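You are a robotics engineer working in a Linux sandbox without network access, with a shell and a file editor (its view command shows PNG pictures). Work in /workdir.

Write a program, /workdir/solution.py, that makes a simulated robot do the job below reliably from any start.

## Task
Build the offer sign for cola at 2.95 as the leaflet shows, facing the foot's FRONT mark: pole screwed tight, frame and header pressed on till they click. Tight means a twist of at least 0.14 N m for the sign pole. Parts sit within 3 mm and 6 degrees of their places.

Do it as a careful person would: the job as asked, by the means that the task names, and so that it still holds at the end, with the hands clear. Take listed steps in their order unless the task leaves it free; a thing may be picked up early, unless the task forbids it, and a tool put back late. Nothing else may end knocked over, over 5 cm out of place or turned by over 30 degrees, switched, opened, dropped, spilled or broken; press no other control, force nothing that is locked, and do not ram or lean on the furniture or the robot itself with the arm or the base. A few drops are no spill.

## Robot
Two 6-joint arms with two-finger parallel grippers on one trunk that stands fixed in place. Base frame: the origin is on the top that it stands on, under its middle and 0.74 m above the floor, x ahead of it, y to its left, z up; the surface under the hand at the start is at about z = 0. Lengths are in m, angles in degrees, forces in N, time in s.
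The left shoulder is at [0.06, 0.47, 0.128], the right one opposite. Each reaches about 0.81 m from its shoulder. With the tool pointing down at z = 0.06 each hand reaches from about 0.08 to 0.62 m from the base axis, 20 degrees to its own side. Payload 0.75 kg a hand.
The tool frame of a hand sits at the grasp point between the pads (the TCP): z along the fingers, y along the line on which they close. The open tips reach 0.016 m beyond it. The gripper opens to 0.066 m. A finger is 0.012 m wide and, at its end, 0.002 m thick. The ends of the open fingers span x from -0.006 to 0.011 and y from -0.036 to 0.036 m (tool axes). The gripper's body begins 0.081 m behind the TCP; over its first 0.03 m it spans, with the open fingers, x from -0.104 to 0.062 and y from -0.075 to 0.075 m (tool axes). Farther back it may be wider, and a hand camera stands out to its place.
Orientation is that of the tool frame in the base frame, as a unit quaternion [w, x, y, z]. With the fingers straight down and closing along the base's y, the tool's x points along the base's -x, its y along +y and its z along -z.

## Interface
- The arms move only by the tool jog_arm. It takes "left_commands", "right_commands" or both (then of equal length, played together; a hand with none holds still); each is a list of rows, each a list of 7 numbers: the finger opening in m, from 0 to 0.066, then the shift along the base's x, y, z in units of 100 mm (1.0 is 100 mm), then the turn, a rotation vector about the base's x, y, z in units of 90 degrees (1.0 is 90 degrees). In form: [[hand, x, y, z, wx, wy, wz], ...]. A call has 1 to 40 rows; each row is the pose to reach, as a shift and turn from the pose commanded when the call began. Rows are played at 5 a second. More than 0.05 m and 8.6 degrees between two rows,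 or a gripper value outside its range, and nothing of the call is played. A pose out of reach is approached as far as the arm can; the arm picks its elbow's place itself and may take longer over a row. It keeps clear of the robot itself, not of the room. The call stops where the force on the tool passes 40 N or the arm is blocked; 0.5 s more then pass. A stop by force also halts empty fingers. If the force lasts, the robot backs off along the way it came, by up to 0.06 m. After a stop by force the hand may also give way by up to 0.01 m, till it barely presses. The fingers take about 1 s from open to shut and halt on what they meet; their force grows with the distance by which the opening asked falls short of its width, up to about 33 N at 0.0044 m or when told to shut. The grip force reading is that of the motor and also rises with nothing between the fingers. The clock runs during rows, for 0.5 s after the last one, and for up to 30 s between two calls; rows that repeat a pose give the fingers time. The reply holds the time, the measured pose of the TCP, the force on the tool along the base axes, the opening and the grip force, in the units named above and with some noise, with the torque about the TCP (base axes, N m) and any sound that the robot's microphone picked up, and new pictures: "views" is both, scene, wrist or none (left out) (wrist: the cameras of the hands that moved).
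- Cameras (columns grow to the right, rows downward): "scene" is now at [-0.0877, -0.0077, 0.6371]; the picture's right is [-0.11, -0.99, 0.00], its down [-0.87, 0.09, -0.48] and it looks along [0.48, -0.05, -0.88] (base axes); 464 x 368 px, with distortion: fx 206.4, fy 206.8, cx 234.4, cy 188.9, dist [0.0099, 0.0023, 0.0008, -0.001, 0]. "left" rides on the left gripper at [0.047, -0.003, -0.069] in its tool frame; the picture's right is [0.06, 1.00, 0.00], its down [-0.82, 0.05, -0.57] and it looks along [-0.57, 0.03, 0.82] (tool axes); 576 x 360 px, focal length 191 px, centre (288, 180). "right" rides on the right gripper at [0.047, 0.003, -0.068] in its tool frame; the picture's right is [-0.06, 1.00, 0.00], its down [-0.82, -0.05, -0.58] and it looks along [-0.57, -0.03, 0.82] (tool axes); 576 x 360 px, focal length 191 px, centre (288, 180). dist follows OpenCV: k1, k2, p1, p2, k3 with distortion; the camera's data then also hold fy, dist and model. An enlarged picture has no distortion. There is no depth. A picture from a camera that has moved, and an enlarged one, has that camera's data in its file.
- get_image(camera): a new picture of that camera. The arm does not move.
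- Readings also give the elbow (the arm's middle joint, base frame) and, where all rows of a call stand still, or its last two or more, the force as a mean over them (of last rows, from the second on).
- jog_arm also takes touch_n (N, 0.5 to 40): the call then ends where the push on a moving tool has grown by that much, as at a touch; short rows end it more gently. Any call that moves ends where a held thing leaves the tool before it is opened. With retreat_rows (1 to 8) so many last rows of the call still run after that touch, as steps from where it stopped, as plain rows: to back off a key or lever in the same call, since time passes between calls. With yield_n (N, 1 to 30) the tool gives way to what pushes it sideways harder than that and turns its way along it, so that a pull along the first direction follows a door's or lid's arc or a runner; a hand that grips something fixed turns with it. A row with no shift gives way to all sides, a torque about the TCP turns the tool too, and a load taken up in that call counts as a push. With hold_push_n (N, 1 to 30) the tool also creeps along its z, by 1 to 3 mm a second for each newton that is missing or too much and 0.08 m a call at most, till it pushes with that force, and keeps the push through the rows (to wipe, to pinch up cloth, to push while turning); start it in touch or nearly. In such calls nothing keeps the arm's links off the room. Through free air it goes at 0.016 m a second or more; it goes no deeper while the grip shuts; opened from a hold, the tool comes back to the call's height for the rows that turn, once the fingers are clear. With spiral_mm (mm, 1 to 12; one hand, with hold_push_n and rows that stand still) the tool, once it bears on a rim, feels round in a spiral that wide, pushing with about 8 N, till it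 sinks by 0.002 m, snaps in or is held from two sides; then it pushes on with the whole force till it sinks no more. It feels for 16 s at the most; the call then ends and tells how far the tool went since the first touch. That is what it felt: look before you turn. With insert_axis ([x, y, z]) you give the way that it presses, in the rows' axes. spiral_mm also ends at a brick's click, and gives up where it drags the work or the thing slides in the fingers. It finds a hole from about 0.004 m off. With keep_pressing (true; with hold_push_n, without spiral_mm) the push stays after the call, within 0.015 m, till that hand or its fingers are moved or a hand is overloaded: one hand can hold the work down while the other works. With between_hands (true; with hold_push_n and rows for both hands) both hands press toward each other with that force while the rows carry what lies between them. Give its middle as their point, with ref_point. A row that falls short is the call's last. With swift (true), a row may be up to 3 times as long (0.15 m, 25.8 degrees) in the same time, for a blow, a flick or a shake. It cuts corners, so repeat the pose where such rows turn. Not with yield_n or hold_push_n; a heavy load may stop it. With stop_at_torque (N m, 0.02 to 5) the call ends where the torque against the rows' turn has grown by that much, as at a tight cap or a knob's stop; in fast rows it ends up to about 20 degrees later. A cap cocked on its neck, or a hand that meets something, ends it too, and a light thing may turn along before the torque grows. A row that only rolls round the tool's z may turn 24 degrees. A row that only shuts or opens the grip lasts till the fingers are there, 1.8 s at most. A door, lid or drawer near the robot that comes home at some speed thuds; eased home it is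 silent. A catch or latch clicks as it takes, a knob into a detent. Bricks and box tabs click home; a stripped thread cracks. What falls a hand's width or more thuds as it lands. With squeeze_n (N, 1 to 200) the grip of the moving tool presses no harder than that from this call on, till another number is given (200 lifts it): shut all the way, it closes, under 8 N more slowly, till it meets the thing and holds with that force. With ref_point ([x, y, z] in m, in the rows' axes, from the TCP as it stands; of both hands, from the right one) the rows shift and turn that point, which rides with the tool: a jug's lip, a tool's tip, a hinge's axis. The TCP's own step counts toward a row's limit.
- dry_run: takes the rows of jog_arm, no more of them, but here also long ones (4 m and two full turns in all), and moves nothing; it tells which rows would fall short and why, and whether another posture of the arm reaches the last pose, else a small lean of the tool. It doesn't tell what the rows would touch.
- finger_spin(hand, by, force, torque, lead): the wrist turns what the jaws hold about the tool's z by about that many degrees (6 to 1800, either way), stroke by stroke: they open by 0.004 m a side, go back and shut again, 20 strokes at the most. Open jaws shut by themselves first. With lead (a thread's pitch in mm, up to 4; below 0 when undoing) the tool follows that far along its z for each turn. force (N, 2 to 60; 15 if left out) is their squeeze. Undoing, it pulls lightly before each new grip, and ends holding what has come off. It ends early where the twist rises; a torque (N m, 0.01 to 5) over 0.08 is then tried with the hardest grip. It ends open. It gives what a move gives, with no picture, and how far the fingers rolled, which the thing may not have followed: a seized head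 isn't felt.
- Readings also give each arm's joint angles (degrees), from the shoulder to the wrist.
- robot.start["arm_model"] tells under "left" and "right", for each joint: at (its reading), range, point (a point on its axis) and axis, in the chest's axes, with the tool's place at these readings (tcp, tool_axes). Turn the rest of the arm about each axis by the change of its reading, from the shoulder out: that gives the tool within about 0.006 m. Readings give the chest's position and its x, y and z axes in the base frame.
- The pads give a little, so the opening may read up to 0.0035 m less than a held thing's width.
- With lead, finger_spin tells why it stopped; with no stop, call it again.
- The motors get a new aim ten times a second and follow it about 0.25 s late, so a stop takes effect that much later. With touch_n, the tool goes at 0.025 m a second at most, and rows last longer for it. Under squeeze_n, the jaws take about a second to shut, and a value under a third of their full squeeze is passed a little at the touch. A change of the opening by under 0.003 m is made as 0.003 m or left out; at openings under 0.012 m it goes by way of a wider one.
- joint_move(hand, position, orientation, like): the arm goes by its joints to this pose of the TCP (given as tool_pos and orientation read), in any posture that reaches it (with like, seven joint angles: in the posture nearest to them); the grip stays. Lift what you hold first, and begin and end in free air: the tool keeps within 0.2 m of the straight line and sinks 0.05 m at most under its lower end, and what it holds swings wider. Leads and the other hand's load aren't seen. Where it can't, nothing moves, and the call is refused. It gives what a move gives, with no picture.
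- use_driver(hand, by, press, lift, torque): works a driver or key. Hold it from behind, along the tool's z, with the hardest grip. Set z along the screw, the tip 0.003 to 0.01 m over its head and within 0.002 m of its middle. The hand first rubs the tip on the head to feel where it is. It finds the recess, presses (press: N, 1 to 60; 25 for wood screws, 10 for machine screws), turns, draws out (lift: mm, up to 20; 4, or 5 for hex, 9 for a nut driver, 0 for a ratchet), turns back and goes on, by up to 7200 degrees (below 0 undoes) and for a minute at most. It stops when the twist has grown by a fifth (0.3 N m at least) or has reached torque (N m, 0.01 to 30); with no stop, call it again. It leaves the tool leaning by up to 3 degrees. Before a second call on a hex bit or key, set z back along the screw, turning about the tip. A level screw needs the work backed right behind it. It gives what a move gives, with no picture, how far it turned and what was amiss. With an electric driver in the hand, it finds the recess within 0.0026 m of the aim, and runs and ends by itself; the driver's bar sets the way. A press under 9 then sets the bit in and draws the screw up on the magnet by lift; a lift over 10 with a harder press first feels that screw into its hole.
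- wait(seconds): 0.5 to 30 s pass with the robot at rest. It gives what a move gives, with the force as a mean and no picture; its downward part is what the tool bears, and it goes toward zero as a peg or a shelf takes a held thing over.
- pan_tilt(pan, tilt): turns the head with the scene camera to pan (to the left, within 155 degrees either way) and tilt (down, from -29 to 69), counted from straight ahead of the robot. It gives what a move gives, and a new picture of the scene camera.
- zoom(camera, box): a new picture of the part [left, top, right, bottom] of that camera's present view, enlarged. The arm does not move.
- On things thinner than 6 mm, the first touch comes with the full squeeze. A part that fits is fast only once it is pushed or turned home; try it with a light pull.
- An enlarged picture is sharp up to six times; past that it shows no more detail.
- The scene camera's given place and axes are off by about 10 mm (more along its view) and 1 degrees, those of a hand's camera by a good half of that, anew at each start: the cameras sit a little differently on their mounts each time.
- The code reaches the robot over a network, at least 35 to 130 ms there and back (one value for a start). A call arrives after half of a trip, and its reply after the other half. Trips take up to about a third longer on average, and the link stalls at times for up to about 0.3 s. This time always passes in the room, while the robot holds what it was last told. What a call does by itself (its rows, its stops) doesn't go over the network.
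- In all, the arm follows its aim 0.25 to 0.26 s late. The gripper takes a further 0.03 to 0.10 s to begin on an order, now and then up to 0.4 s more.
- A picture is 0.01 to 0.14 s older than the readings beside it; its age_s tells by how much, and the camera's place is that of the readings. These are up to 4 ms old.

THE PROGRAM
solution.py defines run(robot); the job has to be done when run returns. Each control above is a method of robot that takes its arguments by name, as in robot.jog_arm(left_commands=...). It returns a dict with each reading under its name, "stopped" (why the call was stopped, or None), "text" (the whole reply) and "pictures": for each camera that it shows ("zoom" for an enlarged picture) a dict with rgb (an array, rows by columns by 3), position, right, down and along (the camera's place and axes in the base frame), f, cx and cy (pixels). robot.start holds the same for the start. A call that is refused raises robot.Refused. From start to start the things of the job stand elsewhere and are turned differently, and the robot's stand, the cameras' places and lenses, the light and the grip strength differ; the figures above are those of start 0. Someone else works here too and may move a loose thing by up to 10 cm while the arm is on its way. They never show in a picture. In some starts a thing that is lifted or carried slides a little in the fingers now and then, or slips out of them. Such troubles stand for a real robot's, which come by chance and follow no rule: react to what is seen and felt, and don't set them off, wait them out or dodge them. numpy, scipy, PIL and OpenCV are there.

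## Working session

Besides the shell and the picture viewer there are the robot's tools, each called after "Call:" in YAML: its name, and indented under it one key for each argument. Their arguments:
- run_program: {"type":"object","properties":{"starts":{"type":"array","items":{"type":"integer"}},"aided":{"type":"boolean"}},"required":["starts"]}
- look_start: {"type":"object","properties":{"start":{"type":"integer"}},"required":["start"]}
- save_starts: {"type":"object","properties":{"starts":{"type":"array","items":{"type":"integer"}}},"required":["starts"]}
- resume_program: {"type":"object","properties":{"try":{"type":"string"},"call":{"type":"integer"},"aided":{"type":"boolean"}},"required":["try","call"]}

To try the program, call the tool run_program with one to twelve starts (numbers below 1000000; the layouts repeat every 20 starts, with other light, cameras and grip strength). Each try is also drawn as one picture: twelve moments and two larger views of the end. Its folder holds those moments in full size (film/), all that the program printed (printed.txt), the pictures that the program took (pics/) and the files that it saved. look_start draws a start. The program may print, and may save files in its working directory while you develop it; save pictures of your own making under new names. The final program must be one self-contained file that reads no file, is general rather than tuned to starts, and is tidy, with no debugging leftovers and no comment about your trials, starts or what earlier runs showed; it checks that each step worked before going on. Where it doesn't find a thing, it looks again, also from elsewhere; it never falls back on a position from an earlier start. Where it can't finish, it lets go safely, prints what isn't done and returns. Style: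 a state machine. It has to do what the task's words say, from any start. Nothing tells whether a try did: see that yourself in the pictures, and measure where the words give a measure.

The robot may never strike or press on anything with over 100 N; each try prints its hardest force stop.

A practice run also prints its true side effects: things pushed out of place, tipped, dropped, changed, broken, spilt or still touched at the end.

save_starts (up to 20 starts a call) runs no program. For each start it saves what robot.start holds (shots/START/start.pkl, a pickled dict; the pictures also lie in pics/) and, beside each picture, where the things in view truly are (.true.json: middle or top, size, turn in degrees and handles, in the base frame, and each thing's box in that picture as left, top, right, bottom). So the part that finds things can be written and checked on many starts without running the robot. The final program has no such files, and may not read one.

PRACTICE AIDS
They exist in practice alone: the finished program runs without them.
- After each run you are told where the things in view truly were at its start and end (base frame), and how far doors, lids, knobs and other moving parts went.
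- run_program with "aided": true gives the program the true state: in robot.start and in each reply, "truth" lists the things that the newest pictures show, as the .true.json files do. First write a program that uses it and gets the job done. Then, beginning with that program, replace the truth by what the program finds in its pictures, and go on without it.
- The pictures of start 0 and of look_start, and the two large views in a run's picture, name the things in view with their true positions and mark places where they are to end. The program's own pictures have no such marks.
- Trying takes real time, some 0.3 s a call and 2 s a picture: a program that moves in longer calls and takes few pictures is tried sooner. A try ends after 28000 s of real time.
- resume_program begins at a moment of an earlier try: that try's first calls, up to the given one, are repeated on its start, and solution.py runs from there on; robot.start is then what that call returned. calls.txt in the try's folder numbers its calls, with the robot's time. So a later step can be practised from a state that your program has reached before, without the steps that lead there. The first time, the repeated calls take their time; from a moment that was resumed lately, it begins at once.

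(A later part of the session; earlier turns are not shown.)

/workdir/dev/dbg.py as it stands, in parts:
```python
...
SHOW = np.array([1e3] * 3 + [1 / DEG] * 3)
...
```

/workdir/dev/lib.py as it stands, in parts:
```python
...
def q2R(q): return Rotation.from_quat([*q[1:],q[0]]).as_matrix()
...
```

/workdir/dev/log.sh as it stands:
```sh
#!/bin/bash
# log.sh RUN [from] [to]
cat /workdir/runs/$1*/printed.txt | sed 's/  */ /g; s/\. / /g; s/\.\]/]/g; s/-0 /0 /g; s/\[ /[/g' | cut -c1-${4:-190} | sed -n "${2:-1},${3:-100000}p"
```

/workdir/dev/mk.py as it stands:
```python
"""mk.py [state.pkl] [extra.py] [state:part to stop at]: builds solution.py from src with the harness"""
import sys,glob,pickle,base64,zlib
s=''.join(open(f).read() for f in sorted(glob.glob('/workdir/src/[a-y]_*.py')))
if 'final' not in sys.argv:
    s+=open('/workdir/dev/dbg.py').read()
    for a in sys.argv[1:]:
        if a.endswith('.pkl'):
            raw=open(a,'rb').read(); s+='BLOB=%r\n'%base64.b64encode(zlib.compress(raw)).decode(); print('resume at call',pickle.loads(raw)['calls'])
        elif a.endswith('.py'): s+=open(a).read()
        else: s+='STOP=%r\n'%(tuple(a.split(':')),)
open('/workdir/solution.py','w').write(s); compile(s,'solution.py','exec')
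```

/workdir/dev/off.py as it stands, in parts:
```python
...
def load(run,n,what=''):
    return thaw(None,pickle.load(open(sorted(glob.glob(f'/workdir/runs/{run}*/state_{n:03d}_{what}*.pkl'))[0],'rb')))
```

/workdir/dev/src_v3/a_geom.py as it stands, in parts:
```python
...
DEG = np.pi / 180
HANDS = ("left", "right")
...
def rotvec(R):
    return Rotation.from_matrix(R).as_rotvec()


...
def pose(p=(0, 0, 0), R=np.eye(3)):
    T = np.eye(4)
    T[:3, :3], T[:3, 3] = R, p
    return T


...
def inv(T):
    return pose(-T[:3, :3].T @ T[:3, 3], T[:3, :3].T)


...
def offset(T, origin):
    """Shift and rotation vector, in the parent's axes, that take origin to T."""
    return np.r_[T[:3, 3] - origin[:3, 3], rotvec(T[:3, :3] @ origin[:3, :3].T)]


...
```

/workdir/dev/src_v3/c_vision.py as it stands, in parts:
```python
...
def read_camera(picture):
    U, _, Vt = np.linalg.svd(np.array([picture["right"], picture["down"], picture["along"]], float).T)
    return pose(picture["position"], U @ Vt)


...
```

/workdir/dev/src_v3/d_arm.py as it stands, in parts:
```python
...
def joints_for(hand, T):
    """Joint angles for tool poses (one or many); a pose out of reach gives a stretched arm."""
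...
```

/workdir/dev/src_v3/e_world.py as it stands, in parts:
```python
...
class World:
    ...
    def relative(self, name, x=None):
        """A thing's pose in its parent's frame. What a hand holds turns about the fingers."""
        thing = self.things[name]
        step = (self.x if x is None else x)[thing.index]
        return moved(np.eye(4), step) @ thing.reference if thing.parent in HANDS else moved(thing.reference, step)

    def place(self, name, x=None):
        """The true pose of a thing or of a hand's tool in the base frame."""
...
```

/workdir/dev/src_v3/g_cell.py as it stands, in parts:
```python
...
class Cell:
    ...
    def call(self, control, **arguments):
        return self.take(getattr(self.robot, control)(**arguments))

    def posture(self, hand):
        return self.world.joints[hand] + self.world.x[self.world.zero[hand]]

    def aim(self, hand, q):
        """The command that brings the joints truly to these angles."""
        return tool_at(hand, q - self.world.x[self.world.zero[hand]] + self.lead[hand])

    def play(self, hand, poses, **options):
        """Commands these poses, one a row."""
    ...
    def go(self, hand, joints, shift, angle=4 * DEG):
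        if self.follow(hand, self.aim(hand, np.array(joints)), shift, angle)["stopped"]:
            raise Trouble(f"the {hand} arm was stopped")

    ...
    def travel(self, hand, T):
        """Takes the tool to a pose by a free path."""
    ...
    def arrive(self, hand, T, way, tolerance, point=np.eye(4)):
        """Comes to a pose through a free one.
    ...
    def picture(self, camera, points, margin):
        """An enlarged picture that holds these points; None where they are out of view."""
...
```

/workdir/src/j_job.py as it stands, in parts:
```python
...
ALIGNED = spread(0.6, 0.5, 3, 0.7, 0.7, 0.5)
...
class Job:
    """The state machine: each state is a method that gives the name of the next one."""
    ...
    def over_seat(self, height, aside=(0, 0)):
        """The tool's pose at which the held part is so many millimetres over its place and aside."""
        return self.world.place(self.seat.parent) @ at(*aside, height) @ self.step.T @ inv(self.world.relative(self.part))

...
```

```bash
cd /workdir && ls runs | tail -20; dev/log.sh 024_start22 1 200 200
```

```text
019_start11
019_start12
019_start13
019_start14
019_start15
019_start16
019_start17
019_start18
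019_start19
020_start6
021_start13
022_start13
023_start0
023_start13
024_start22
024_start26
024_start29
024_start30
024_start35
024_start36
 #1 left sees left fingers: q 0.93 off [1.1 5.3 -12 -0.1 -0.1 0.3] chi 7 
 #2 right sees right fingers: q 0.91 off [0 3.3 0 0.1 -0.1 0.4] chi 1 
== survey pole #2 t=0.0 cpu=1 
 #7 scene sees foot: q 0.97 off [0 0 -2.6 0.2 0.8 0 ] chi 1 
 examined foot by scene: best 1.16 next 0.67 at [114.3 48.5 -2.6] z [0 0 1]
 #11 scene sees holder: q 0.62 off [0 0 -2.4 0 0.3 0 ] chi 1 
 examined holder by scene: best 1.02 next 0.96 at [257.6 -261.5 -2.4] z [0 0 1]
 #13 scene sees frame: q 0.95 off [0 0 -1.3 -0.3 -0.2 0 ] chi 1 
 examined frame by scene: best 1.09 next 0.67 at [241.4 252.2 -1.4] z [0 0 1]
 #15 scene sees header: q 0.95 off [0 0 -1.5 -0.6 -1.3 0 ] chi 9 
 examined header by scene: best 1.12 next 0.68 at [364.9 251.9 -1.5] z [0 0 1]
 #18 scene sees pole: q 0.69 off [0 0 -0.4 0 -0.1 0 ] chi 0 
 examined pole by scene: best 0.69 next 0.29 at [120.1 200.6 15.5] z [1 0 -0.1]
== pick pole #18 t=5.9 cpu=24 left pad [0 0 9] z [1 0 0] x [0 0 -1] open 49
 #21 left sees pole: q 0.64 off [0 -0.5 -0.5 0 0.4 0.1] chi 0 
 examined pole by left: best 0.64 next 0.35 at [124.4 195.8 15.1] z [1 0.1 -0.1]
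 #23 left sees pole: q 0.62 off [0 -0.3 -0.2 0.1 -0.3 -0.1] chi 1 
 there? False [3.1 2.7 -35.1 1.7 0.1 -0.9]
 #25 arrive left: [1.5 4.3 -6.3] [0.2 0.4 -0.1 0 -0.2 0.1]
 #26 left sees pole: q 0.67 off [0.3 -0.3 -0.6 0 -0.3 0.1] chi 1 
 there? True [0.4 0.5 -0.3 0 0 0.2]
 #28 left shut on 27.8 force 30.9
 #30 left sees pole: q 0.61 off [1.7 -0.1 0.6 -0.1 -0.5 -0.1] chi 1 
== hand_over pole #30 t=52.9 cpu=34 right pad [0 0 44] z [0 0 -1] x [0 -1 0] open 42
 #32 left sees pole: q 0.70 off [0.1 0.3 0 0.3 0 0 ] chi 0 
 #35 right sees pole: q 0.67 off [2.9 9.4 5 3.4 0.5 -1.3] chi 2 
 #37 right sees pole: q 0.57 off [0.3 -0.5 -0.2 0 0.4 -0.5] chi 1 
 there? False [-3.2 -2.8 -31.2 -0.2 -2.1 -0.6]
 #40 arrive right: [-3.8 -5.5 -1.7] [1.2 3 -1.9] [-0.4 0.7 -1.3 -0.2 -0.2 0 ]
 #41 right sees pole: q 0.54 off [0.1 -0.3 0.1 0 0.1 -0.1] chi 0 
 there? True [0.4 -0.2 -0.1 -0.4 -0.2 -0.2]
 #43 right shut on 20.7 force 30.8
 #46 right sees pole: q 0.58 off [-0.8 0.1 1 0.6 -0.3 -0.2] chi 1 
== mount pole #47 t=89.5 cpu=38 right pad [-0.1 1.1 43.4] z [0 0 -1] x [0 -1 -0] open 42
 #53 right sees foot: q 0.97 off [-1.6 -3.5 3.6 0.3 0.7 0.2] chi 2 
 #53 right sees pole: q 0.58 off [0 0.3 0.2 0.6 -0.1 0 ] chi 1 
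 #55 left sees foot: q 0.58 off [-1 1.6 2.2 0 -1.5 1.7] chi 6 REJECTED
 #55 left sees pole: q 0.88 off [4 1.1 2.3 -0.5 0 0.4] chi 1 
 #55 MISPLACED [5.5 1.5 37 2.1 0.6 0.8] in hand [1.4 0.2 -0.8 -0.4 0.6 -0.1]
 #59 arrive right: [3.1 6.6 -6.7] [-0.1 0.1 3.1] [0.7 -0.2 2.2] [-0.5 -0.8 1.2 -0.2 -0.1 -0.1]
 #63 arrive right: [1.6 0.2 1.1] [-1 0.3 -0.1] [-0.7 0.4 0.1] [0.5 0.4 -0.4 0.1 0 0 ]
 #65 right sees foot: q 0.94 off [-0.1 0.1 -0.1 0 0.2 0 ] chi 0 
 #65 right sees pole: q 0.53 off [0.1 0.1 0 0.4 0 -0.1] chi 1 
 #67 left sees foot: q 0.57 off [0.9 -0.3 -0.2 0.3 -0.3 -0.2] chi 2 REJECTED
 #67 left sees pole: q 0.73 off [-0.1 0.1 0.1 -0.2 0.1 0.3] chi 0 
 #67 MISPLACED [2 -0.3 13.5 -0.3 -0.1 0 ] in hand [1.6 0.1 -0.9 -0.2 0.8 0 ]
 there? False [2 -0.3 -0.5 -0.3 -0.1 0 ]
 #71 arrive right: [-0.2 -0.5 -0.2] [1.6 0.1 -0.5] [-0.6 0.2 0.5] [1 -0.2 0.3 -0.2 0 0 ]
 #73 right sees foot: q 0.94 off [-0.2 -0.1 0.1 0 0.1 0 ] chi 0 
 #73 right sees pole: q 0.52 off [0 -0.1 0 0 0 0 ] chi 0 
 #75 left sees foot: q 0.56 off [0.6 -0.1 -0.1 0.4 -0.4 -0.5] chi 3 REJECTED
 #75 left sees pole: q 0.74 off [-0.1 0.2 -0.1 -0.1 0.1 0.2] chi 0 
 #75 MISPLACED [2.5 -0.6 14.1 -0.2 0 0 ] in hand [1.5 0.2 -0.9 -0.2 0.7 0 ]
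 there? False [2.5 -0.6 0.1 -0.2 0 0 ]
 #77 arrive right: [-0.4 1.2 -0.9] [0.6 -0.1 0.4 0 0 -0.3]
 #79 right sees foot: q 0.94 off [-0.1 0.1 0 0 0 0 ] chi 0 
 #79 right sees pole: q 0.52 off [0 0 -0.1 0.2 0.1 -0.1] chi 1 
 #81 left sees foot: q 0.53 off [0.4 -0.1 -0.1 0.4 -0.4 -0.9] chi 5 REJECTED
 #81 left sees pole: q 0.73 off [0 -0.2 0 -0.1 0 -0.1] chi 0 
 #81 MISPLACED [2 -0.2 14.2 -0.1 0 -0.3] in hand [1.4 0.1 -0.8 -0.1 0.8 0 ]
 there? False [2 -0.2 0.2 -0.1 0 -0.3]
 #83 arrive right: [-1 -0.8 0.3] [-0.2 0 0 0 -0.1 -0.1]
 #85 right sees foot: q 0.95 off [0.3 -0.3 -0.3 -0.1 0 0 ] chi 0 
 #85 right sees pole: q 0.53 off [0 0 0 0 0 -0] chi 0 
 #87 left sees foot: q 0.54 off [0.3 0 -0.1 0.5 -0.4 -0.8] chi 6 REJECTED
 #87 left sees pole: q 0.73 off [-0.1 0 -0.1 -0.1 0 0 ] chi 0 
 #87 MISPLACED [1.2 -0.4 13.7 0 -0.3 -0.1] in hand [1.4 0.1 -0.7 0 0.8 0.1]
 there? False [1.2 -0.4 -0.3 0 -0.3 -0.1]
 #88 push -8: off [0 -1.8 -0.9 -0.3 0 0.1] F [-0.2, -1.7, 16.3]
 #90 right sees foot: q 0.92 off [-0.4 0 0.2 0 0.1 0 ] chi 0 
 #90 right sees pole: q 0.52 off [0.5 0.8 -0.1 1.2 -0.7 0.1] chi 1 
 #92 left sees foot: q 0.53 off [0.6 0.4 -0.1 0.5 -0.4 -1.1] chi 7 REJECTED
 #92 left sees pole: q 0.72 off [0.3 0.1 0.4 -0.1 0 0.1] chi 1 
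 #92 MISPLACED [-0.1 0.2 -0.8 -1 0.1 0.2] in hand [2.4 0 -0.9 0.1 2 0 ]
 #94 push -4: off [0.3 -1.9 -1 -0.3 -0.1 0.1] F [-0.2, -1.6, 13.1]
== screw pole #97 t=190.4 cpu=72 
 #101 left sees foot: q 0.97 off [1.9 2.2 -3.2 0.4 -0.3 -1.1] chi 2 
 #103 left sees foot: q 0.97 off [0.7 -0.1 0 -0.1 -0.1 0 ] chi 0 
 #105 arrive left: [-0.3 1.3 6.9] [0 -0.3 -0.2 -0.1 0 -0.1]
 #106 left shut on 27.8 force 17.0
 #108 rolled 300 torque [0.1, -0.15, 0.0] width 0.0276
 #112 left sees foot: q 0.97 off [-0.5 2 0.1 0 0 -0.8] chi 1 
 #113 arrive left: [-0.1 0.1 -0.7 0 0.1 -0.2]
 #114 left shut on 27.6 force 16.8
 #116 rolled 300 torque [0.07, -0.17, 0.06] width 0.0276
 #120 left sees foot: q 0.97 off [-1 2.1 0.2 0 0 -0.7] chi 1 
 #122 arrive left: [1.5 -0.1 -1.8] [-0.3 0.1 -0.3 0.1 0 0 ]
 #123 left shut on 27.6 force 18.0
 #125 rolled 300 torque [0.05, -0.18, 0.02] width 0.0276
 #129 left sees foot: q 0.96 off [-1.1 3.3 -0.2 0 0 -1.2] chi 2 
 #130 arrive left: [-0.8 0.4 -0.1 -0.2 0.1 -0.1]
 #131 left shut on 27.6 force 18.4
 #133 jog_arm t=273.1 stopped=stopped in row 5 (left hand): the torque grew by the amount asked; the commanded pose is now the measured one | 
 #133 rolled 189 torque [0.0, -0.07, -0.06] width 0.0282
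 #137 left sees foot: q 0.96 off [-1.3 3 0 -0.1 0 -1.4] chi 3 
 #140 arrive left: [2.8 -1.5 1.2] [2 -0.6 1.6] [0.6 0.6 0.2 -0.4 0.2 0.1]
 #141 left shut on 27.4 force 31.2
 #142 jog_arm t=289.6 stopped=stopped in row 8 (left hand): the torque grew by the amount asked; the commanded pose is now the measured one | 
 #142 rolled 7 torque [-0.1, -0.03, -0.08] width 0.0274
== check pole #144 t=292.9 cpu=76 
 #148 left sees foot: q 0.97 off [-0.4 0.2 0.1 0 0 0 ] chi 0 
 #148 left sees pole: q 0.65 off [0 0.1 0 0.1 0 0 ] chi 0 
 #150 right sees foot: q 0.77 off [-2.6 1.9 -2.2 0 -0.3 -0.6] chi 2 
 #150 right sees pole: q 0.73 off [0.1 0.1 0.3 -0.1 0 0 ] chi 1 
 #150 MISPLACED [0 0 0.2 0 0 0 ] [0 0 0.2 0 0 0 ]
== pick frame #151 t=307.4 cpu=78 left pad [0 0 14] z [0 0 -1] x [1 0 0] open 44
 #154 left sees frame: q 0.85 off [0 0 -0.3 -0.1 0.1 0 ] chi 0 
 examined frame by left: best 0.85 next 0.79 at [247 248.7 -0.3] z [0 0 1]
 #156 left sees frame: q 0.82 off [0.2 -0.1 0.2 -0.2 -0.1 0 ] chi 0 
 there? False [0.7 2.2 -29 1.6 1.6 -0.2]
 #158 arrive left: [0 2.8 -0.5] [-0.4 0.8 -0.8 0.5 0.9 0.1]
 #159 left sees frame: q 0.77 off [0.5 -0.3 0.4 -0.1 -0.1 0 ] chi 0 
 there? True [-1.5 1.1 -0.6 0.5 0.8 0.1]
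 #161 left shut on 23.6 force 30.9
 #163 left sees frame: q 0.63 off [-0.2 -1 1.3 1.1 0.1 0.4] chi 1 
== mount frame #163 t=327.0 cpu=84 left pad [-1.2 0.1 12.7] z [0 0 -1] x [1 0 0] open 44
 #168 left sees foot: q 0.94 off [-1 -0.4 -0.6 0 0 -0.1] chi 0 
 #168 left sees frame: q 0.65 off [0.2 1 0.6 0.2 -0.1 0 ] chi 1 
 #170 right sees foot: q 0.80 off [0.6 0.2 0.1 0.1 0 0.2] chi 0 
 #170 right sees frame: q 0.78 off [1 0.5 0.2 -0.3 0.5 -0.1] chi 1 
 #170 MISPLACED [1.9 -2.3 43.8 1.5 -1.8 0.6] in hand [2 0.1 -1.8 -0.1 -1 -0.4]
 #173 arrive left: [-1.7 -1.6 -5.5] [1.2 -1.2 1.1] [-0.3 -0.2 -0.2 0.1 0.1 -0.1]
 #177 arrive left: [-0.8 -0.5 0 ] [0.8 0.3 0.4] [1 0.7 0.1] [-0.2 -0.1 -0.5 -0.4 0 -0.1]
 #179 left sees foot: q 0.97 off [0.2 -0.3 0 -0.1 0 0 ] chi 0 
 #179 left sees frame: q 0.65 off [0.1 0.2 0.1 0.1 -0.1 0 ] chi 0 
 #181 right sees foot: q 0.79 off [0.2 0 -0.1 0 0 0 ] chi 1 
 #181 right sees frame: q 0.89 off [0.1 0.1 -0.6 0 0.1 0 ] chi 2 
 #181 MISPLACED [0.3 1.1 16.2 -0.2 -0.1 -0.1] in hand [2.2 0.1 -1.6 -0.2 -1 -0.4]
 there? False [0.3 1.1 -0.8 -0.2 -0.1 -0.1]
 #182 arrive left: [0.4 -0.2 -0.3 0 0.1 0.1]
 #184 left sees foot: q 0.97 off [-0.1 0 0 0 0 0 ] chi 0 
 #184 left sees frame: q 0.65 off [0 0.1 0.2 0.1 0 0 ] chi 0 
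 #186 right sees foot: q 0.79 off [0 -0.1 0 0 0 0 ] chi 0 
 #186 right sees frame: q 0.89 off [0 0 -0.5 -0.1 0 0 ] chi 1 
 #186 MISPLACED [0.4 1 16.6 0 0 0 ] in hand [2.2 0.1 -1.6 -0.2 -1 -0.4]
 there? False [0.4 1 -0.4 0 0 0 ]
 #187 arrive left: [0.1 0 -1.4 -0.1 -0.1 0.1]
 #189 left sees foot: q 0.98 off [0 0.3 -0.2 0 0 0 ] chi 0 
 #189 left sees frame: q 0.66 off [0 0.1 0.3 0 0 0 ] chi 0 
 #191 right sees foot: q 0.79 off [0 0 0 0 0 0] chi 0 
 #191 right sees frame: q 0.90 off [0 -0.1 -0.9 0.1 0.1 0 ] chi 4 
 #191 MISPLACED [0.1 1.3 15.4 0.1 -0.2 0 ] in hand [2.1 0.1 -1.4 -0.1 -0.9 -0.4]
 there? False [0.1 1.3 -1.6 0.1 -0.2 0 ]
 #192 arrive left: [-0.2 0.5 -0.3 -0.1 0 0.1]
 #194 left sees foot: q 0.97 off [0.1 -0.1 -0.2 0 0 0 ] chi 0 
 #194 left sees frame: q 0.64 off [0 0.1 0.4 -0.1 -0.1 0 ] chi 0 
 #196 right sees foot: q 0.79 off [0 0.1 0.2 0 0 0 ] chi 1 
 #196 right sees frame: q 0.90 off [0.1 0.4 -0.4 0.1 0 0 ] chi 2 
 #196 MISPLACED [0.5 1.4 16.9 0 -0.1 0 ] in hand [2.4 0.1 -1.6 -0.2 -0.9 -0.4]
 there? False [0.5 1.4 -0.1 0 -0.1 0 ]
 #197 push -8: off [-0.6 0.7 11.6 -0.8 -0.2 0.5] F [-0.3, 6.8, 31.9]
 #199 left sees foot: q 0.97 off [0.2 -0.1 -0.1 0 0 0 ] chi 0 
 #199 left sees frame: q 0.66 off [0 0.1 0.5 1 -0.4 0 ] chi 1 
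 #201 right sees foot: q 0.79 off [-0.1 0.2 0.1 0 0 0 ] chi 0 
 #201 right sees frame: q 0.89 off [0.1 -0.3 0.3 -0.2 0 0 ] chi 1 
 #201 MISPLACED [0.4 1.6 12.6 -0.5 -0.2 0.3] in hand [2.4 0.2 -2.2 -0.5 0.1 -0.4]
 #205 arrive left: [-0.7 -0.6 0.7] [-0.7 -0.1 -1.1] [0.4 0 -0.7 -0.1 0.1 0 ]
 #207 left sees foot: q 0.97 off [-0.2 0 0 0 0 0 ] chi 0 
 #207 left sees frame: q 0.66 off [0 0.1 -0.1 0.2 0 0 ] chi 0 
 #209 right sees foot: q 0.79 off [-0.1 0.1 0.1 0 0 0 ] chi 1 
 #209 right sees frame: q 0.89 off [0.1 0 -0.2 -0.1 0 0 ] chi 0 
 #209 MISPLACED [0.5 0.9 16.2 0 -0.1 -0.1] in hand [2.5 0.2 -2.1 -0.5 0.2 -0.4]
 there? False [0.5 0.9 -0.8 0 -0.1 -0.1]
 #213 arrive left: [0.8 -0.3 0.6] [0.8 0.2 -1 ] [-0.7 0.3 -0.3] [0.1 0.6 1.1 0.1 0.1 -0.1]
 #215 left sees foot: q 0.97 off [0.1 -0.1 -0.1 0 0 0 ] chi 0 
 #215 left sees frame: q 0.66 off [0 0 0.1 0 0 0 ] chi 0 
 #217 right sees foot: q 0.77 off [-0.1 0 0.1 0 0 0 ] chi 1 
 #217 right sees frame: q 0.89 off [0 -0.2 -0.2 -0.1 0 0 ] chi 0 
 #217 MISPLACED [-0.2 1.7 18.3 0.2 0 -0.3] in hand [2.3 0.2 -2.1 -0.5 0.1 -0.3]
 there? False [-0.2 1.7 1.3 0.2 0 -0.3]
 #218 arrive left: [0 -0.1 -0.4 -0.2 0 0 ]
 #220 left sees foot: q 0.97 off [-0.2 0.1 -0.3 0 0 0 ] chi 0 
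 #220 left sees frame: q 0.66 off [0 0.1 0.1 0.1 0 0 ] chi 0 
 #222 right sees foot: q 0.78 off [-0.1 0 0.1 0 0 0 ] chi 1 
 #222 right sees frame: q 0.88 off [0 0 -0.6 0 0 0 ] chi 2 
 #222 MISPLACED [0.2 0.9 16.2 -0.2 -0.2 -0.1] in hand [2.4 0.1 -1.8 -0.4 0.2 -0.3]
 there? False [0.2 0.9 -0.8 -0.2 -0.2 -0.1]
 #226 arrive left: [-0.9 -0.3 0.1] [0.7 -0.3 -0.8] [0.9 -0.2 1 ] [-0.5 0 0.6 0.1 0.2 0 ]
 #228 left sees foot: q 0.97 off [0.2 0 -0.3 0 0 0 ] chi 0 
 #228 left sees frame: q 0.67 off [0 0.1 0.3 0 0 0 ] chi 0 
 #230 right sees foot: q 0.79 off [-0.1 0 0.1 0 0 0 ] chi 0 
 #230 right sees frame: q 0.88 off [0 -0.2 -0.4 0 0 0 ] chi 1 
 #230 MISPLACED [-0.4 1.2 17.1 0.1 0.2 -0.1] in hand [2.3 0.1 -1.9 -0.4 0.2 -0.3]
 there? False [-0.4 1.2 0.1 0.1 0.2 -0.1]
 #231 push -8: off [-0.2 0.1 12.1 -1.2 -0.1 0.5] F [-0.2, 5.8, 30.7]
 #233 left sees foot: q 0.97 off [0.2 -0.3 0.3 -0.1 0 0 ] chi 0 
 #233 left sees frame: q 0.68 off [0.1 0.3 0.3 1.3 -0.4 -0.1] chi 1 
 #235 right sees foot: q 0.79 off [-0.3 0 0.1 0 0 0 ] chi 0 
 #235 right sees frame: q 0.88 off [0.1 -0.2 0.3 -0.1 -0.1 0 ] chi 1 
 #235 MISPLACED [0 1.4 12.6 -0.5 -0.2 0 ] in hand [2.6 0.2 -2.4 -0.6 1.4 -0.2]
 #240 arrive left: [-1 0.5 -1 ] [0.5 1.3 -0.5] [0.3 -0.6 0 ] [-1.1 0 -0.1 0 0 0 ]
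 #242 left sees foot: q 0.97 off [0.1 0.3 -0.1 0 0 0 ] chi 0 
 #242 left sees frame: q 0.67 off [0 0.2 0.1 0.1 -0.1 0 ] chi 0 
 #244 right sees foot: q 0.79 off [-0.1 0 0.1 0 0 0 ] chi 0 
 #244 right sees frame: q 0.89 off [0 -0.2 -0.2 0 0 0 ] chi 0 
 #244 MISPLACED [-1.1 1.9 16.7 0 -0.2 -0.1] in hand [2.6 0.2 -2.3 -0.6 1.5 -0.3]
 there? False [-1.1 0.9 -0.3 0 -0.2 -0.1]
 #248 arrive left: [0.9 0.3 0.3] [-0.6 -1 -0.2] [-0.7 0.4 -0.2] [1.7 0.8 -0.5 -0.2 -0.1 0.1]
 #250 left sees foot: q 0.97 off [-0.3 -0.3 0 -0.1 0 0 ] chi 0 
 #250 left sees frame: q 0.68 off [0 0.1 0 0 0 0 ] chi 0 
```

```bash
cd /workdir && cat dev/off.py dev/lib.py dev/mont.py dev/ed.py; ls runs/024_start22* | head -30; head -20 runs/024_start22*/calls.txt
```

```text
"""offline access to saved states"""
exec(open('/workdir/dev/lib.py').read())
_d=open('/workdir/dev/dbg.py').read(); OFFSET=[0]
exec(_d[_d.index('def thaw'):_d.index('def _wrap')])
def load(run,n,what=''):
    return thaw(None,pickle.load(open(sorted(glob.glob(f'/workdir/runs/{run}*/state_{n:03d}_{what}*.pkl'))[0],'rb')))
import glob,pickle,sys,time
for f in sorted(glob.glob('/workdir/src/[a-y]_*.py')): exec(compile(open(f).read(),f,'exec'))
from PIL import Image
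np.set_printoptions(precision=3,suppress=True,linewidth=200)
def q2R(q): return Rotation.from_quat([*q[1:],q[0]]).as_matrix()
def sheet(ims,cols=3,out='/workdir/pics/m.png'):
    h=max(i.shape[0] for i in ims);w=max(i.shape[1] for i in ims)
    W=np.zeros((h*((len(ims)+cols-1)//cols),w*cols,3),np.uint8)
    for k,i in enumerate(ims): W[k//cols*h:k//cols*h+i.shape[0],k%cols*w:k%cols*w+i.shape[1]]=i
    Image.fromarray(W).save(out)
def gam(im,g=0.6): return (255*(im/255.)**g).astype(np.uint8)
SHOW = np.array([1e3] * 3 + [1 / DEG] * 3)
SH=SHAPES
def loadfit(run,n,name=''):
    cam,name,vs,bl,E,cov,T=pickle.load(open(glob.glob(f'/workdir/runs/{run}*/fit_{n:03d}*{name}.pkl')[0],'rb'))
    V=[]
    for rgb,f,c,Tc,mask in vs:
        v=View(dict(rgb=rgb,f=f,cx=c[0]+.5,cy=c[1]+.5),Tc,[(SH[k],U) for k,U in bl if k in SH]);v.mask=mask;V.append(v)
    return V,bl,E,cov,T
def draw(view,items,scale=1,box=None,g=.7):
    im=cv2.resize(gam(view.rgb,g),None,fx=scale,fy=scale,interpolation=cv2.INTER_CUBIC)
    for shape,T in items:
        pts,uv,depth,n,l,kind=view.outline(shape,T,MM)
        for (u,v),k in zip((uv+.5)*scale-.5,kind): cv2.circle(im,(int(u*16),int(v*16)),14,[(0,255,255),(0,0,255),(0,255,0),(255,0,255)][k],-1,cv2.LINE_AA,4)
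    return im if box is None else im[box[1]*scale:box[3]*scale,box[0]*scale:box[2]*scale]
import sys,glob
from PIL import Image, ImageDraw
def mont(files,out,cols=3,scale=1.0,gamma=1.0):
    ims=[Image.open(f).convert('RGB') for f in files]
    w=int(max(i.width for i in ims)*scale);h=int(max(i.height for i in ims)*scale)
    W=Image.new('RGB',(w*cols,h*((len(ims)+cols-1)//cols)))
    for k,(i,f) in enumerate(zip(ims,files)):
        i=i.resize((int(i.width*scale),int(i.height*scale)),Image.LANCZOS)
        if gamma!=1: i=i.point(lambda v:255*(v/255)**gamma)
        ImageDraw.Draw(i).text((3,3),f.split('/')[-1],fill=(0,255,0))
        W.paste(i,((k%cols)*w,(k//cols)*h))
    W.save(out)
if __name__=='__main__':
    a=sys.argv
    mont(a[4:],'/workdir/pics/m.png',int(a[1]),float(a[2]),float(a[3]))
def sub(f,*pairs):
    f='/workdir/'+f; s=open(f).read()
    for a,b in pairs:
        assert s.count(a)==1,(f,a,s.count(a)); s=s.replace(a,b)
    open(f,'w').write(s)
calls.txt
film
film.png
fit_001_left fingers.pkl
fit_001_left_left_fingers.jpg
fit_002_right fingers.pkl
fit_002_right_right_fingers.jpg
fit_007_foot.pkl
fit_007_scene_foot.jpg
fit_011_holder.pkl
fit_011_scene_holder.jpg
fit_013_frame.pkl
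fit_013_scene_frame.jpg
fit_015_header.pkl
fit_015_scene_header.jpg
fit_018_pole.pkl
fit_018_scene_pole.jpg
fit_021_left_pole.jpg
fit_021_pole.pkl
fit_023_left_pole.jpg
fit_023_pole.pkl
fit_026_left_pole.jpg
fit_026_pole.pkl
fit_030_left_pole.jpg
fit_030_pole.pkl
fit_032_left_pole.jpg
fit_032_pole.pkl
fit_035_pole.pkl
fit_035_right_pole.jpg
fit_037_pole.pkl
1 0.1 s zoom
2 0.3 s zoom
3 3.5 s jog_arm
4 5.9 s jog_arm
5 6.0 s zoom
6 7.8 s zoom
7 7.9 s zoom
8 9.4 s zoom
9 9.5 s zoom
10 12.8 s zoom
11 12.9 s zoom
12 13.3 s zoom
13 13.4 s zoom
14 18.6 s zoom
15 18.7 s zoom
16 20.6 s zoom
17 20.8 s zoom
18 20.9 s zoom
19 31.5 s jog_arm
20 34.6 s jog_arm
```

```bash
cd /workdir && ls runs/024_start22/state* | sed 's/.*\///' | tr '\n' ' '; cat > dev/x_creep.py <<'EOF'

def _mount(self):
    cell, world, name, seat, hand = self.cell, self.world, self.part, self.seat, self.step.hand
    cell.travel(hand, self.over_seat(seat.entry + 40))
    point = world.relative(name)
    def err(T): return offset(inv(T @ point) @ world.place(hand) @ point, np.eye(4)) * SHOW
    for k in range(5):
        T = self.over_seat(seat.entry + 12)
        cell.arrive(hand, T, self.over_seat(seat.entry + 30), ALIGNED, point)
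        print('after jog', err(T), cell.readings[hand + '_joint angles'], cell.readings[hand + '_tool_pos'], cell.readings[hand + '_orientation'])
        p = cell.picture(hand, world.place(name)[None, :3, 3], 0.05)
        print('picture', err(T), p['position'], p['along'])
        for s in (0.5, 1, 3):
            cell.call('wait', seconds=s)
            print('wait', s, err(T), cell.readings[hand + '_joint angles'], cell.readings[hand + '_tool_pos'])
        p = cell.picture(hand, world.place(name)[None, :3, 3], 0.05)
        print('picture', err(T), p['position'], p['along'])
    return 'done'
Job.mount = _mount
EOF
python3 dev/mk.py runs/024_start22/state_163_mount_frame.pkl dev/x_creep.py
```

```text
state_002_survey_pole.pkl state_018_choose_pole.pkl state_018_pick_pole.pkl state_030_choose_pole.pkl state_030_hand_over_pole.pkl state_046_choose_pole.pkl state_047_mount_pole.pkl state_097_choose_pole.pkl state_097_screw_pole.pkl state_144_check_pole.pkl state_150_choose_frame.pkl state_151_pick_frame.pkl state_163_choose_frame.pkl state_163_mount_frame.pkl state_303_check_frame.pkl state_303_choose_frame.pkl state_307_choose_cola.pkl state_308_pick_cola.pkl state_322_choose_cola.pkl state_322_mount_cola.pkl state_370_check_cola.pkl state_370_choose_cola.pkl state_374_choose_two.pkl state_375_pick_two.pkl state_387_choose_two.pkl state_387_mount_two.pkl state_429_check_two.pkl state_429_choose_two.pkl state_433_choose_nine.pkl state_433_recover_nine.pkl state_437_choose_nine.pkl state_437_pick_nine.pkl state_437_survey_nine.pkl state_450_choose_nine.pkl state_450_mount_nine.pkl state_452_recover_nine.pkl state_454_choose_nine.pkl state_454_mount_nine.pkl state_454_survey_nine.pkl state_503_check_nine.pkl state_503_choose_nine.pkl state_507_choose_five.pkl state_508_pick_five.pkl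 state_520_choose_five.pkl state_520_mount_five.pkl state_567_check_five.pkl state_567_choose_five.pkl state_571_choose_header.pkl state_572_pick_header.pkl state_588_choose_header.pkl state_588_mount_header.pkl state_628_check_header.pkl state_628_choose_header.pkl state_632_choose_.pkl state_632_finish_.pkl resume at call 163
```

Call:
resume_program:
  try: "024_start22"
  call: 163

```text
start 22: the program ran to its end; ended at 400 s after 41 calls; force stops 0; side effects: offer frame is still touched; picture: runs/025_start22/film.png
truly, at the start (base frame, m): sign foot middle [0.125, 0.043, 0.016], turned 82.0 degrees; cola tile middle [0.313, -0.221, 0.043], turned -87.0 degrees; number two tile middle [0.263, -0.316, 0.043], turned -87.0 degrees; number nine tile middle [0.207, -0.297, 0.043], turned -87.0 degrees; number five tile middle [0.258, -0.212, 0.043], turned -87.0 degrees; sign pole middle [0.162, 0.198, 0.013], turned 3.0 degrees; price frame middle [0.246, 0.249, 0.042], turned -97.0 degrees; sign header middle [0.368, 0.247, 0.019], turned -97.0 degrees; tea tile middle [0.317, -0.301, 0.043], turned -87.0 degrees; number seven tile middle [0.26, -0.264, 0.043], turned -87.0 degrees; leaflet middle [0.54, 0.053, 0.133], turned -91.0 degrees; tile holder middle [0.26, -0.264, 0.011], turned -87.0 degrees; number three tile middle [0.204, -0.237, 0.043], turned -87.0 degrees
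truly, at the end (base frame, m): sign foot middle [0.122, 0.054, 0.016], turned 78.0 degrees; cola tile middle [0.313, -0.221, 0.043], turned -87.0 degrees; number two tile middle [0.263, -0.316, 0.043], turned -87.0 degrees; number nine tile middle [0.207, -0.297, 0.043], turned -87.0 degrees; number five tile middle [0.258, -0.212, 0.043], turned -87.0 degrees; sign pole middle [0.122, 0.054, 0.055], turned -44.0 degrees; price frame middle [0.123, 0.056, 0.147], turned 77.0 degrees; sign header middle [0.368, 0.247, 0.019], turned -97.0 degrees; tea tile middle [0.317, -0.301, 0.043], turned -87.0 degrees; number seven tile middle [0.26, -0.264, 0.043], turned -87.0 degrees; number three tile middle [0.204, -0.237, 0.043], turned -87.0 degrees; tile holder middle [0.26, -0.264, 0.011], turned -87.0 degrees; leaflet middle [0.54, 0.053, 0.133], turned -91.0 degrees
.5 -0.1 -0.1 -0. ] [81.8, 15.7, 0.0, 89.5, 0.1, 76.0, -20.5] [0.1203, 0.0506, 0.1224]
wait 1 [ 0.2  0.1 -1.2 -0.1 -0.2 -0. ] [81.8, 15.7, 0.0, 89.6, 0.1, 76.0, -20.5] [0.1202, 0.0509, 0.1217]
wait 3 [ 0.5  0.5 -1.9 -0.1 -0.2 -0. ] [81.8, 15.8, 0.0, 89.7, 0.1, 76.0, -20.5] [0.1199, 0.0513, 0.121]
picture [ 0.8  1.5 -2.1  0.  -0.3 -0.1] [0.1 0.1 0.2] [-0.1 -0.5 -0.8]
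    #183 arrive left: [-0.9 -0.2 -0.2] [-0.3  1.   0.4] [ 1.  -0.  -0.4] [ 0.4  0.2 -0.6 -0.2  0.2 -0.2]
after jog [ 0.4  0.2 -0.6 -0.2  0.2 -0.2] [81.7, 15.4, 0.0, 89.9, 0.2, 75.7, -20.7] [0.1201, 0.0513, 0.1224] [-0.008, 0.779, 0.627, 0.003]
picture [ 0.7  1.2 -0.6 -0.1  0.  -0.2] [0.1 0.1 0.2] [-0.1 -0.6 -0.8]
wait 0.5 [ 0.7  0.2 -1.1 -0.2  0.2 -0.2] [81.7, 15.4, 0.0, 90.0, 0.2, 75.7, -20.7] [0.1202, 0.0516, 0.1219]
wait 1 [ 1.   0.3 -1.8 -0.1 -0.1 -0.2] [81.7, 15.5, 0.0, 90.0, 0.2, 75.7, -20.7] [0.1201, 0.0518, 0.1211]
wait 3 [ 0.9  0.3 -2.5 -0.1 -0.1 -0.2] [81.8, 15.6, 0.0, 90.0, 0.2, 75.6, -20.7] [0.1201, 0.0518, 0.1205]
picture [ 1.   1.5 -2.4 -0.  -0.2 -0.3] [0.1 0.1 0.2] [-0.1 -0.5 -0.8]
    #190 arrive left: [ 0.8  0.1 -0.5] [ 0.1 -0.1 -0.  -0.3 -0.2 -0.2]
after jog [ 0.1 -0.1 -0.  -0.3 -0.2 -0.2] [81.9, 15.7, 0.0, 89.5, -0.1, 76.2, -20.5] [0.1203, 0.0508, 0.1229] [-0.009, 0.779, 0.627, 0.006]
picture [ 0.3  0.9 -0.8 -0.3 -0.3 -0.2] [0.1 0.1 0.2] [-0.1 -0.5 -0.8]
wait 0.5 [ 0.  -0.3 -1.3 -0.3 -0.3 -0.2] [81.9, 15.8, 0.0, 89.5, -0.1, 76.1, -20.5] [0.1204, 0.0507, 0.1216]
wait 1 [ 0.2 -0.1 -1.7 -0.3 -0.3 -0.2] [81.9, 15.8, 0.0, 89.5, -0.1, 76.1, -20.5] [0.1203, 0.0509, 0.1212]
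wait 3 [ 0.5 -0.1 -2.5 -0.3 -0.3 -0.2] [81.9, 15.9, 0.0, 89.6, -0.1, 76.0, -20.5] [0.1203, 0.0512, 0.1204]
picture [ 0.5  1.4 -2.5 -0.2 -0.5 -0.3] [0.1 0.1 0.2] [-0.1 -0.5 -0.8]
    #199 arrive left: [0.3 0.7 0.1] [-1.7 -0.3 -0.3] [ 0.9 -0.2 -0.7] [-0.8 -0.7  1.2  0.2  0.1 -0.3]
after jog [-0.8 -0.7  1.2  0.2  0.1 -0.3] [81.5, 15.7, 0.0, 89.2, 0.5, 76.4, -21.1] [0.1209, 0.0499, 0.1242] [-0.011, 0.78, 0.626, 0.001]
picture [-0.3  0.5  1.4  0.3 -0.  -0.4] [0.1 0.1 0.2] [-0.1 -0.6 -0.8]
wait 0.5 [-0.5 -0.7  0.8  0.2  0.  -0.3] [81.5, 15.7, 0.0, 89.2, 0.5, 76.3, -21.1] [0.1209, 0.0501, 0.1238]
wait 1 [-0.2 -0.4  0.5  0.2  0.  -0.3] [81.5, 15.7, 0.0, 89.3, 0.5, 76.3, -21.1] [0.1207, 0.0505, 0.1235]
wait 3 [ 0.2 -0.4 -0.5  0.3 -0.1 -0.3] [81.5, 15.8, 0.0, 89.4, 0.5, 76.3, -21.1] [0.1208, 0.0508, 0.1225]
picture [ 0.2  0.8 -0.3  0.4 -0.2 -0.4] [0.1 0.1 0.2] [-0.1 -0.5 -0.8]
Not done: frame, cola, two, nine, five, header.
```

```bash
cd /workdir && ls runs/025_start22/ runs/025_start22/pics | head -40; f=$(ls runs/025_start22/pics/*.json | head -1); cat $f; echo; cat start0/pics/000_left.json; python3 - <<'EOF'
import pickle,glob
import numpy as np
for f in sorted(glob.glob('/workdir/shots/*/start.pkl'))[:4]:
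    s=pickle.load(open(f,'rb'))
    print(f,s['left_tool_pos'],s['left_orientation'],{k:v for k,v in s['pictures']['left'].items() if k!='rgb'})
EOF
```

```text
runs/025_start22/:
calls.txt
film
film.png
pics
printed.txt
solution.py

runs/025_start22/pics:
195_zoom.json
195_zoom.png
202_zoom.json
202_zoom.png
206_zoom.json
206_zoom.png
208_zoom.json
208_zoom.png
212_zoom.json
212_zoom.png
218_zoom.json
218_zoom.png
222_zoom.json
222_zoom.png
225_zoom.json
225_zoom.png
230_zoom.json
230_zoom.png
235_zoom.json
235_zoom.png
239_zoom.json
239_zoom.png
{"position": [0.2383, 0.2117, 0.1275], "right": [-0.9986, 0.0522, 0.0107], "down": [0.0489, 0.8203, 0.5698], "along": [0.021, 0.5696, -0.8217], "f": 193.0, "cx": 285.1, "cy": 180.0, "age_s": 0.034}
{"position": [0.3506, 0.4657, 0.3218], "right": [-0.0579, 0.9983, 0.002], "down": [0.8259, 0.0468, 0.5619], "along": [0.5608, 0.0341, -0.8272], "f": 191.1, "cx": 288.0, "cy": 180.0, "age_s": 0.082}/workdir/shots/0/start.pkl [0.3965, 0.4689, 0.2529] [-0.007, 0.001, 1.0, 0.001] {'position': array([0.3506, 0.4657, 0.3218]), 'right': array([-0.0579,  0.9983,  0.002 ]), 'down': array([0.8259, 0.0468, 0.5619]), 'along': array([ 0.5608,  0.0341, -0.8272]), 'f': 191.1, 'cx': 288.0, 'cy': 180.0, 'age_s': 0.082}
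/workdir/shots/1/start.pkl [0.3625, 0.2068, 0.2133] [-0.005, 0.003, 1.0, 0.005] {'position': array([0.3161, 0.2042, 0.2821]), 'right': array([-0.0547,  0.9984,  0.0117]), 'down': array([0.8226, 0.0385, 0.5674]), 'along': array([ 0.566 ,  0.0406, -0.8234]), 'f': 191.1, 'cx': 288.0, 'cy': 180.0, 'age_s': 0.03}
/workdir/shots/10/start.pkl [0.3956, 0.4693, 0.2414] [-0.007, 0.0, 1.0, 0.001] {'position': array([0.3503, 0.467 , 0.3103]), 'right': array([-0.0594,  0.9982,  0.0022]), 'down': array([0.8244, 0.0478, 0.5641]), 'along': array([ 0.5629,  0.0353, -0.8257]), 'f': 191.1, 'cx': 288.0, 'cy': 180.0, 'age_s': 0.03}
/workdir/shots/11/start.pkl [0.346, 0.0691, 0.2424] [-0.004, 0.004, 1.0, 0.007] {'position': array([0.3   , 0.0654, 0.3109]), 'right': array([-0.0523,  0.9986,  0.0149]), 'down': array([0.8217, 0.0345, 0.5688]), 'along': array([ 0.5674,  0.042 , -0.8224]), 'f': 191.1, 'cx': 288.0, 'cy': 180.0, 'age_s': 0.028}
```

```bash
cd /workdir && cat > /tmp/t.py <<'EOF'
exec(open('/workdir/dev/lib.py').read())
for f in sorted(glob.glob('/workdir/shots/*/start.pkl'))[:20]:
    s=pickle.load(open(f,'rb'))
    o=[]
    for h in HANDS:
        T=pose(s[h+'_tool_pos'],q2R(s[h+'_orientation']))
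        N=inv(T)@read_camera(s['pictures'][h])
        o+= [N[:3,3]*1e3, rotvec(N[:3,:3])/DEG]
    print(f.split('/')[-2],*o)
EOF
python3 /tmp/t.py; cat runs/025_start22/printed.txt | head -12
```

```text
0 [ 46.854  -3.156 -68.257] [-27.948 -26.393  83.628] [ 46.678   2.046 -68.055] [-26.833 -28.418  90.279]
1 [ 47.071  -2.195 -68.357] [-28.142 -26.389  83.592] [ 46.628   3.633 -67.885] [-26.902 -28.535  90.243]
10 [ 46.26   -2.163 -68.264] [-28.073 -26.505  83.633] [ 46.122   3.389 -68.273] [-26.889 -28.575  90.157]
11 [ 46.519  -3.113 -68.178] [-28.092 -26.404  83.61 ] [ 46.229   2.593 -68.06 ] [-26.922 -28.595  90.335]
12 [ 46.527  -2.113 -68.164] [-28.078 -26.485  83.505] [ 46.334   3.75  -67.563] [-26.837 -28.556  90.155]
13 [ 46.131  -2.417 -68.272] [-28.062 -26.363  83.663] [ 46.226   3.192 -68.166] [-26.875 -28.498  90.332]
14 [ 46.041  -2.372 -68.167] [-27.996 -26.39   83.697] [ 45.727   2.89  -68.067] [-26.743 -28.52   90.301]
15 [ 47.136  -2.268 -68.156] [-28.054 -26.443  83.695] [ 47.195   3.662 -67.986] [-26.906 -28.57   90.277]
16 [ 47.124  -3.561 -68.171] [-28.093 -26.339  83.691] [ 47.269   2.062 -68.059] [-26.868 -28.517  90.32 ]
17 [ 47.561  -3.137 -68.335] [-28.117 -26.395  83.578] [ 47.713   2.585 -67.949] [-26.92  -28.477  90.244]
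18 [ 46.55   -2.546 -67.977] [-28.033 -26.435  83.705] [ 45.97    2.826 -68.089] [-26.728 -28.493  90.243]
19 [ 46.129  -2.717 -68.276] [-28.079 -26.246  83.508] [ 46.334   2.467 -67.965] [-26.87  -28.372  90.085]
2 [ 47.361  -3.525 -68.184] [-28.042 -26.369  83.579] [ 47.337   2.278 -68.138] [-26.768 -28.489  90.254]
3 [ 47.359  -3.263 -68.15 ] [-28.04  -26.43   83.671] [ 47.647   2.553 -68.244] [-26.804 -28.466  90.326]
4 [ 46.428  -2.956 -68.269] [-27.87  -26.381  83.63 ] [ 46.427   2.895 -68.062] [-26.598 -28.541  90.252]
5 [ 47.631  -2.265 -68.051] [-28.058 -26.387  83.641] [ 48.263   3.55  -67.55 ] [-26.724 -28.551  90.254]
6 [ 46.223  -3.437 -68.344] [-28.175 -26.383  83.689] [ 46.385   2.589 -68.256] [-26.928 -28.431  90.259]
7 [ 47.37   -2.521 -68.47 ] [-28.055 -26.343  83.577] [ 46.751   3.682 -68.175] [-26.781 -28.545  90.163]
8 [ 47.16   -2.3   -68.246] [-28.096 -26.439  83.75 ] [ 47.021   3.126 -68.154] [-26.874 -28.513  90.289]
9 [ 46.068  -3.049 -68.583] [-28.147 -26.307  83.556] [ 46.37    2.204 -67.764] [-26.907 -28.489  90.173]
    #168 arrive left: [-0.6 -3.2 -4.8] [-0.4  1.2  0. ] [-0.3  1.4 -0.2] [ 0.5 -1.4  0.4  0.1 -0.   0.1]
after jog [ 0.5 -1.4  0.4  0.1 -0.   0.1] [81.5, 15.7, 0.0, 89.3, 0.3, 76.3, -20.6] [0.1218, 0.051, 0.1233] [-0.011, 0.777, 0.629, 0.003]
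picture [ 0.7 -0.1  0.5  0.1 -0.2  0.1] [0.1 0.1 0.2] [-0.1 -0.5 -0.8]
wait 0.5 [ 1.1 -0.9 -0.9  0.2 -0.1  0.1] [81.5, 15.7, 0.0, 89.6, 0.3, 76.2, -20.6] [0.1214, 0.0516, 0.1221]
wait 1 [ 1.2 -0.8 -1.3  0.2 -0.1  0.1] [81.5, 15.7, 0.0, 89.6, 0.3, 76.1, -20.5] [0.1214, 0.0517, 0.1217]
wait 3 [ 1.4 -0.6 -2.1  0.1 -0.2  0.1] [81.5, 15.8, 0.0, 89.7, 0.3, 76.1, -20.5] [0.1212, 0.052, 0.1208]
picture [ 1.4  0.6 -1.9  0.2 -0.4  0.1] [0.1 0.1 0.2] [-0.1 -0.5 -0.8]
    #174 arrive left: [-0.3 -0.1 -0.1 -0.1 -0.1 -0. ]
after jog [-0.3 -0.1 -0.1 -0.1 -0.1 -0. ] [81.8, 15.7, 0.0, 89.5, 0.1, 76.1, -20.5] [0.1203, 0.0505, 0.1228] [-0.01, 0.778, 0.628, 0.004]
picture [-0.1  1.1 -0.3 -0.1 -0.2 -0.1] [0.1 0.1 0.2] [-0.1 -0.6 -0.8]
wait 0.5 [-0.2 -0.1 -0.5 -0.1 -0.1 -0. ] [81.8, 15.7, 0.0, 89.5, 0.1, 76.0, -20.5] [0.1203, 0.0506, 0.1224]
wait 1 [ 0.2  0.1 -1.2 -0.1 -0.2 -0. ] [81.8, 15.7, 0.0, 89.6, 0.1, 76.0, -20.5] [0.1202, 0.0509, 0.1217]
```

```bash
cd /workdir && cat > dev/x_creep.py <<'EOF'

def _mount(self):
    cell, world, name, seat, hand = self.cell, self.world, self.part, self.seat, self.step.hand
    np.set_printoptions(precision=2)
    T = self.over_seat(seat.entry + 50)
    cell.travel(hand, T)
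    q = joints_for(hand, T)
    def err(): return np.r_[(cell.posture(hand) - q) / DEG, offset(world.place(hand), T)[:3] * 1e3]
    for sign in (1, -1):
        cell.go(hand, [q + sign * 3 * DEG * np.array([1, -1, -1, 1, 1, 1]), q], 0.012, 2 * DEG)
        t0 = cell.readings['t']; print('from', sign, err())
        for s in (1, 1, 2, 4, 8, 16):
            cell.call('wait', seconds=s); print('%.1f' % (cell.readings['t'] - t0), err())
    for d in (0.2, -0.2):
        cell.play(hand, [cell.aim(hand, q + d * DEG)])
        t0 = cell.readings['t']; print('step', d, err())
        for s in (1, 1, 2, 4, 8):
            cell.call('wait', seconds=s); print('%.1f' % (cell.readings['t'] - t0), err())
    return 'done'
Job.mount = _mount
EOF
python3 dev/mk.py runs/024_start22/state_163_mount_frame.pkl dev/x_creep.py
```

```text
resume at call 163
```

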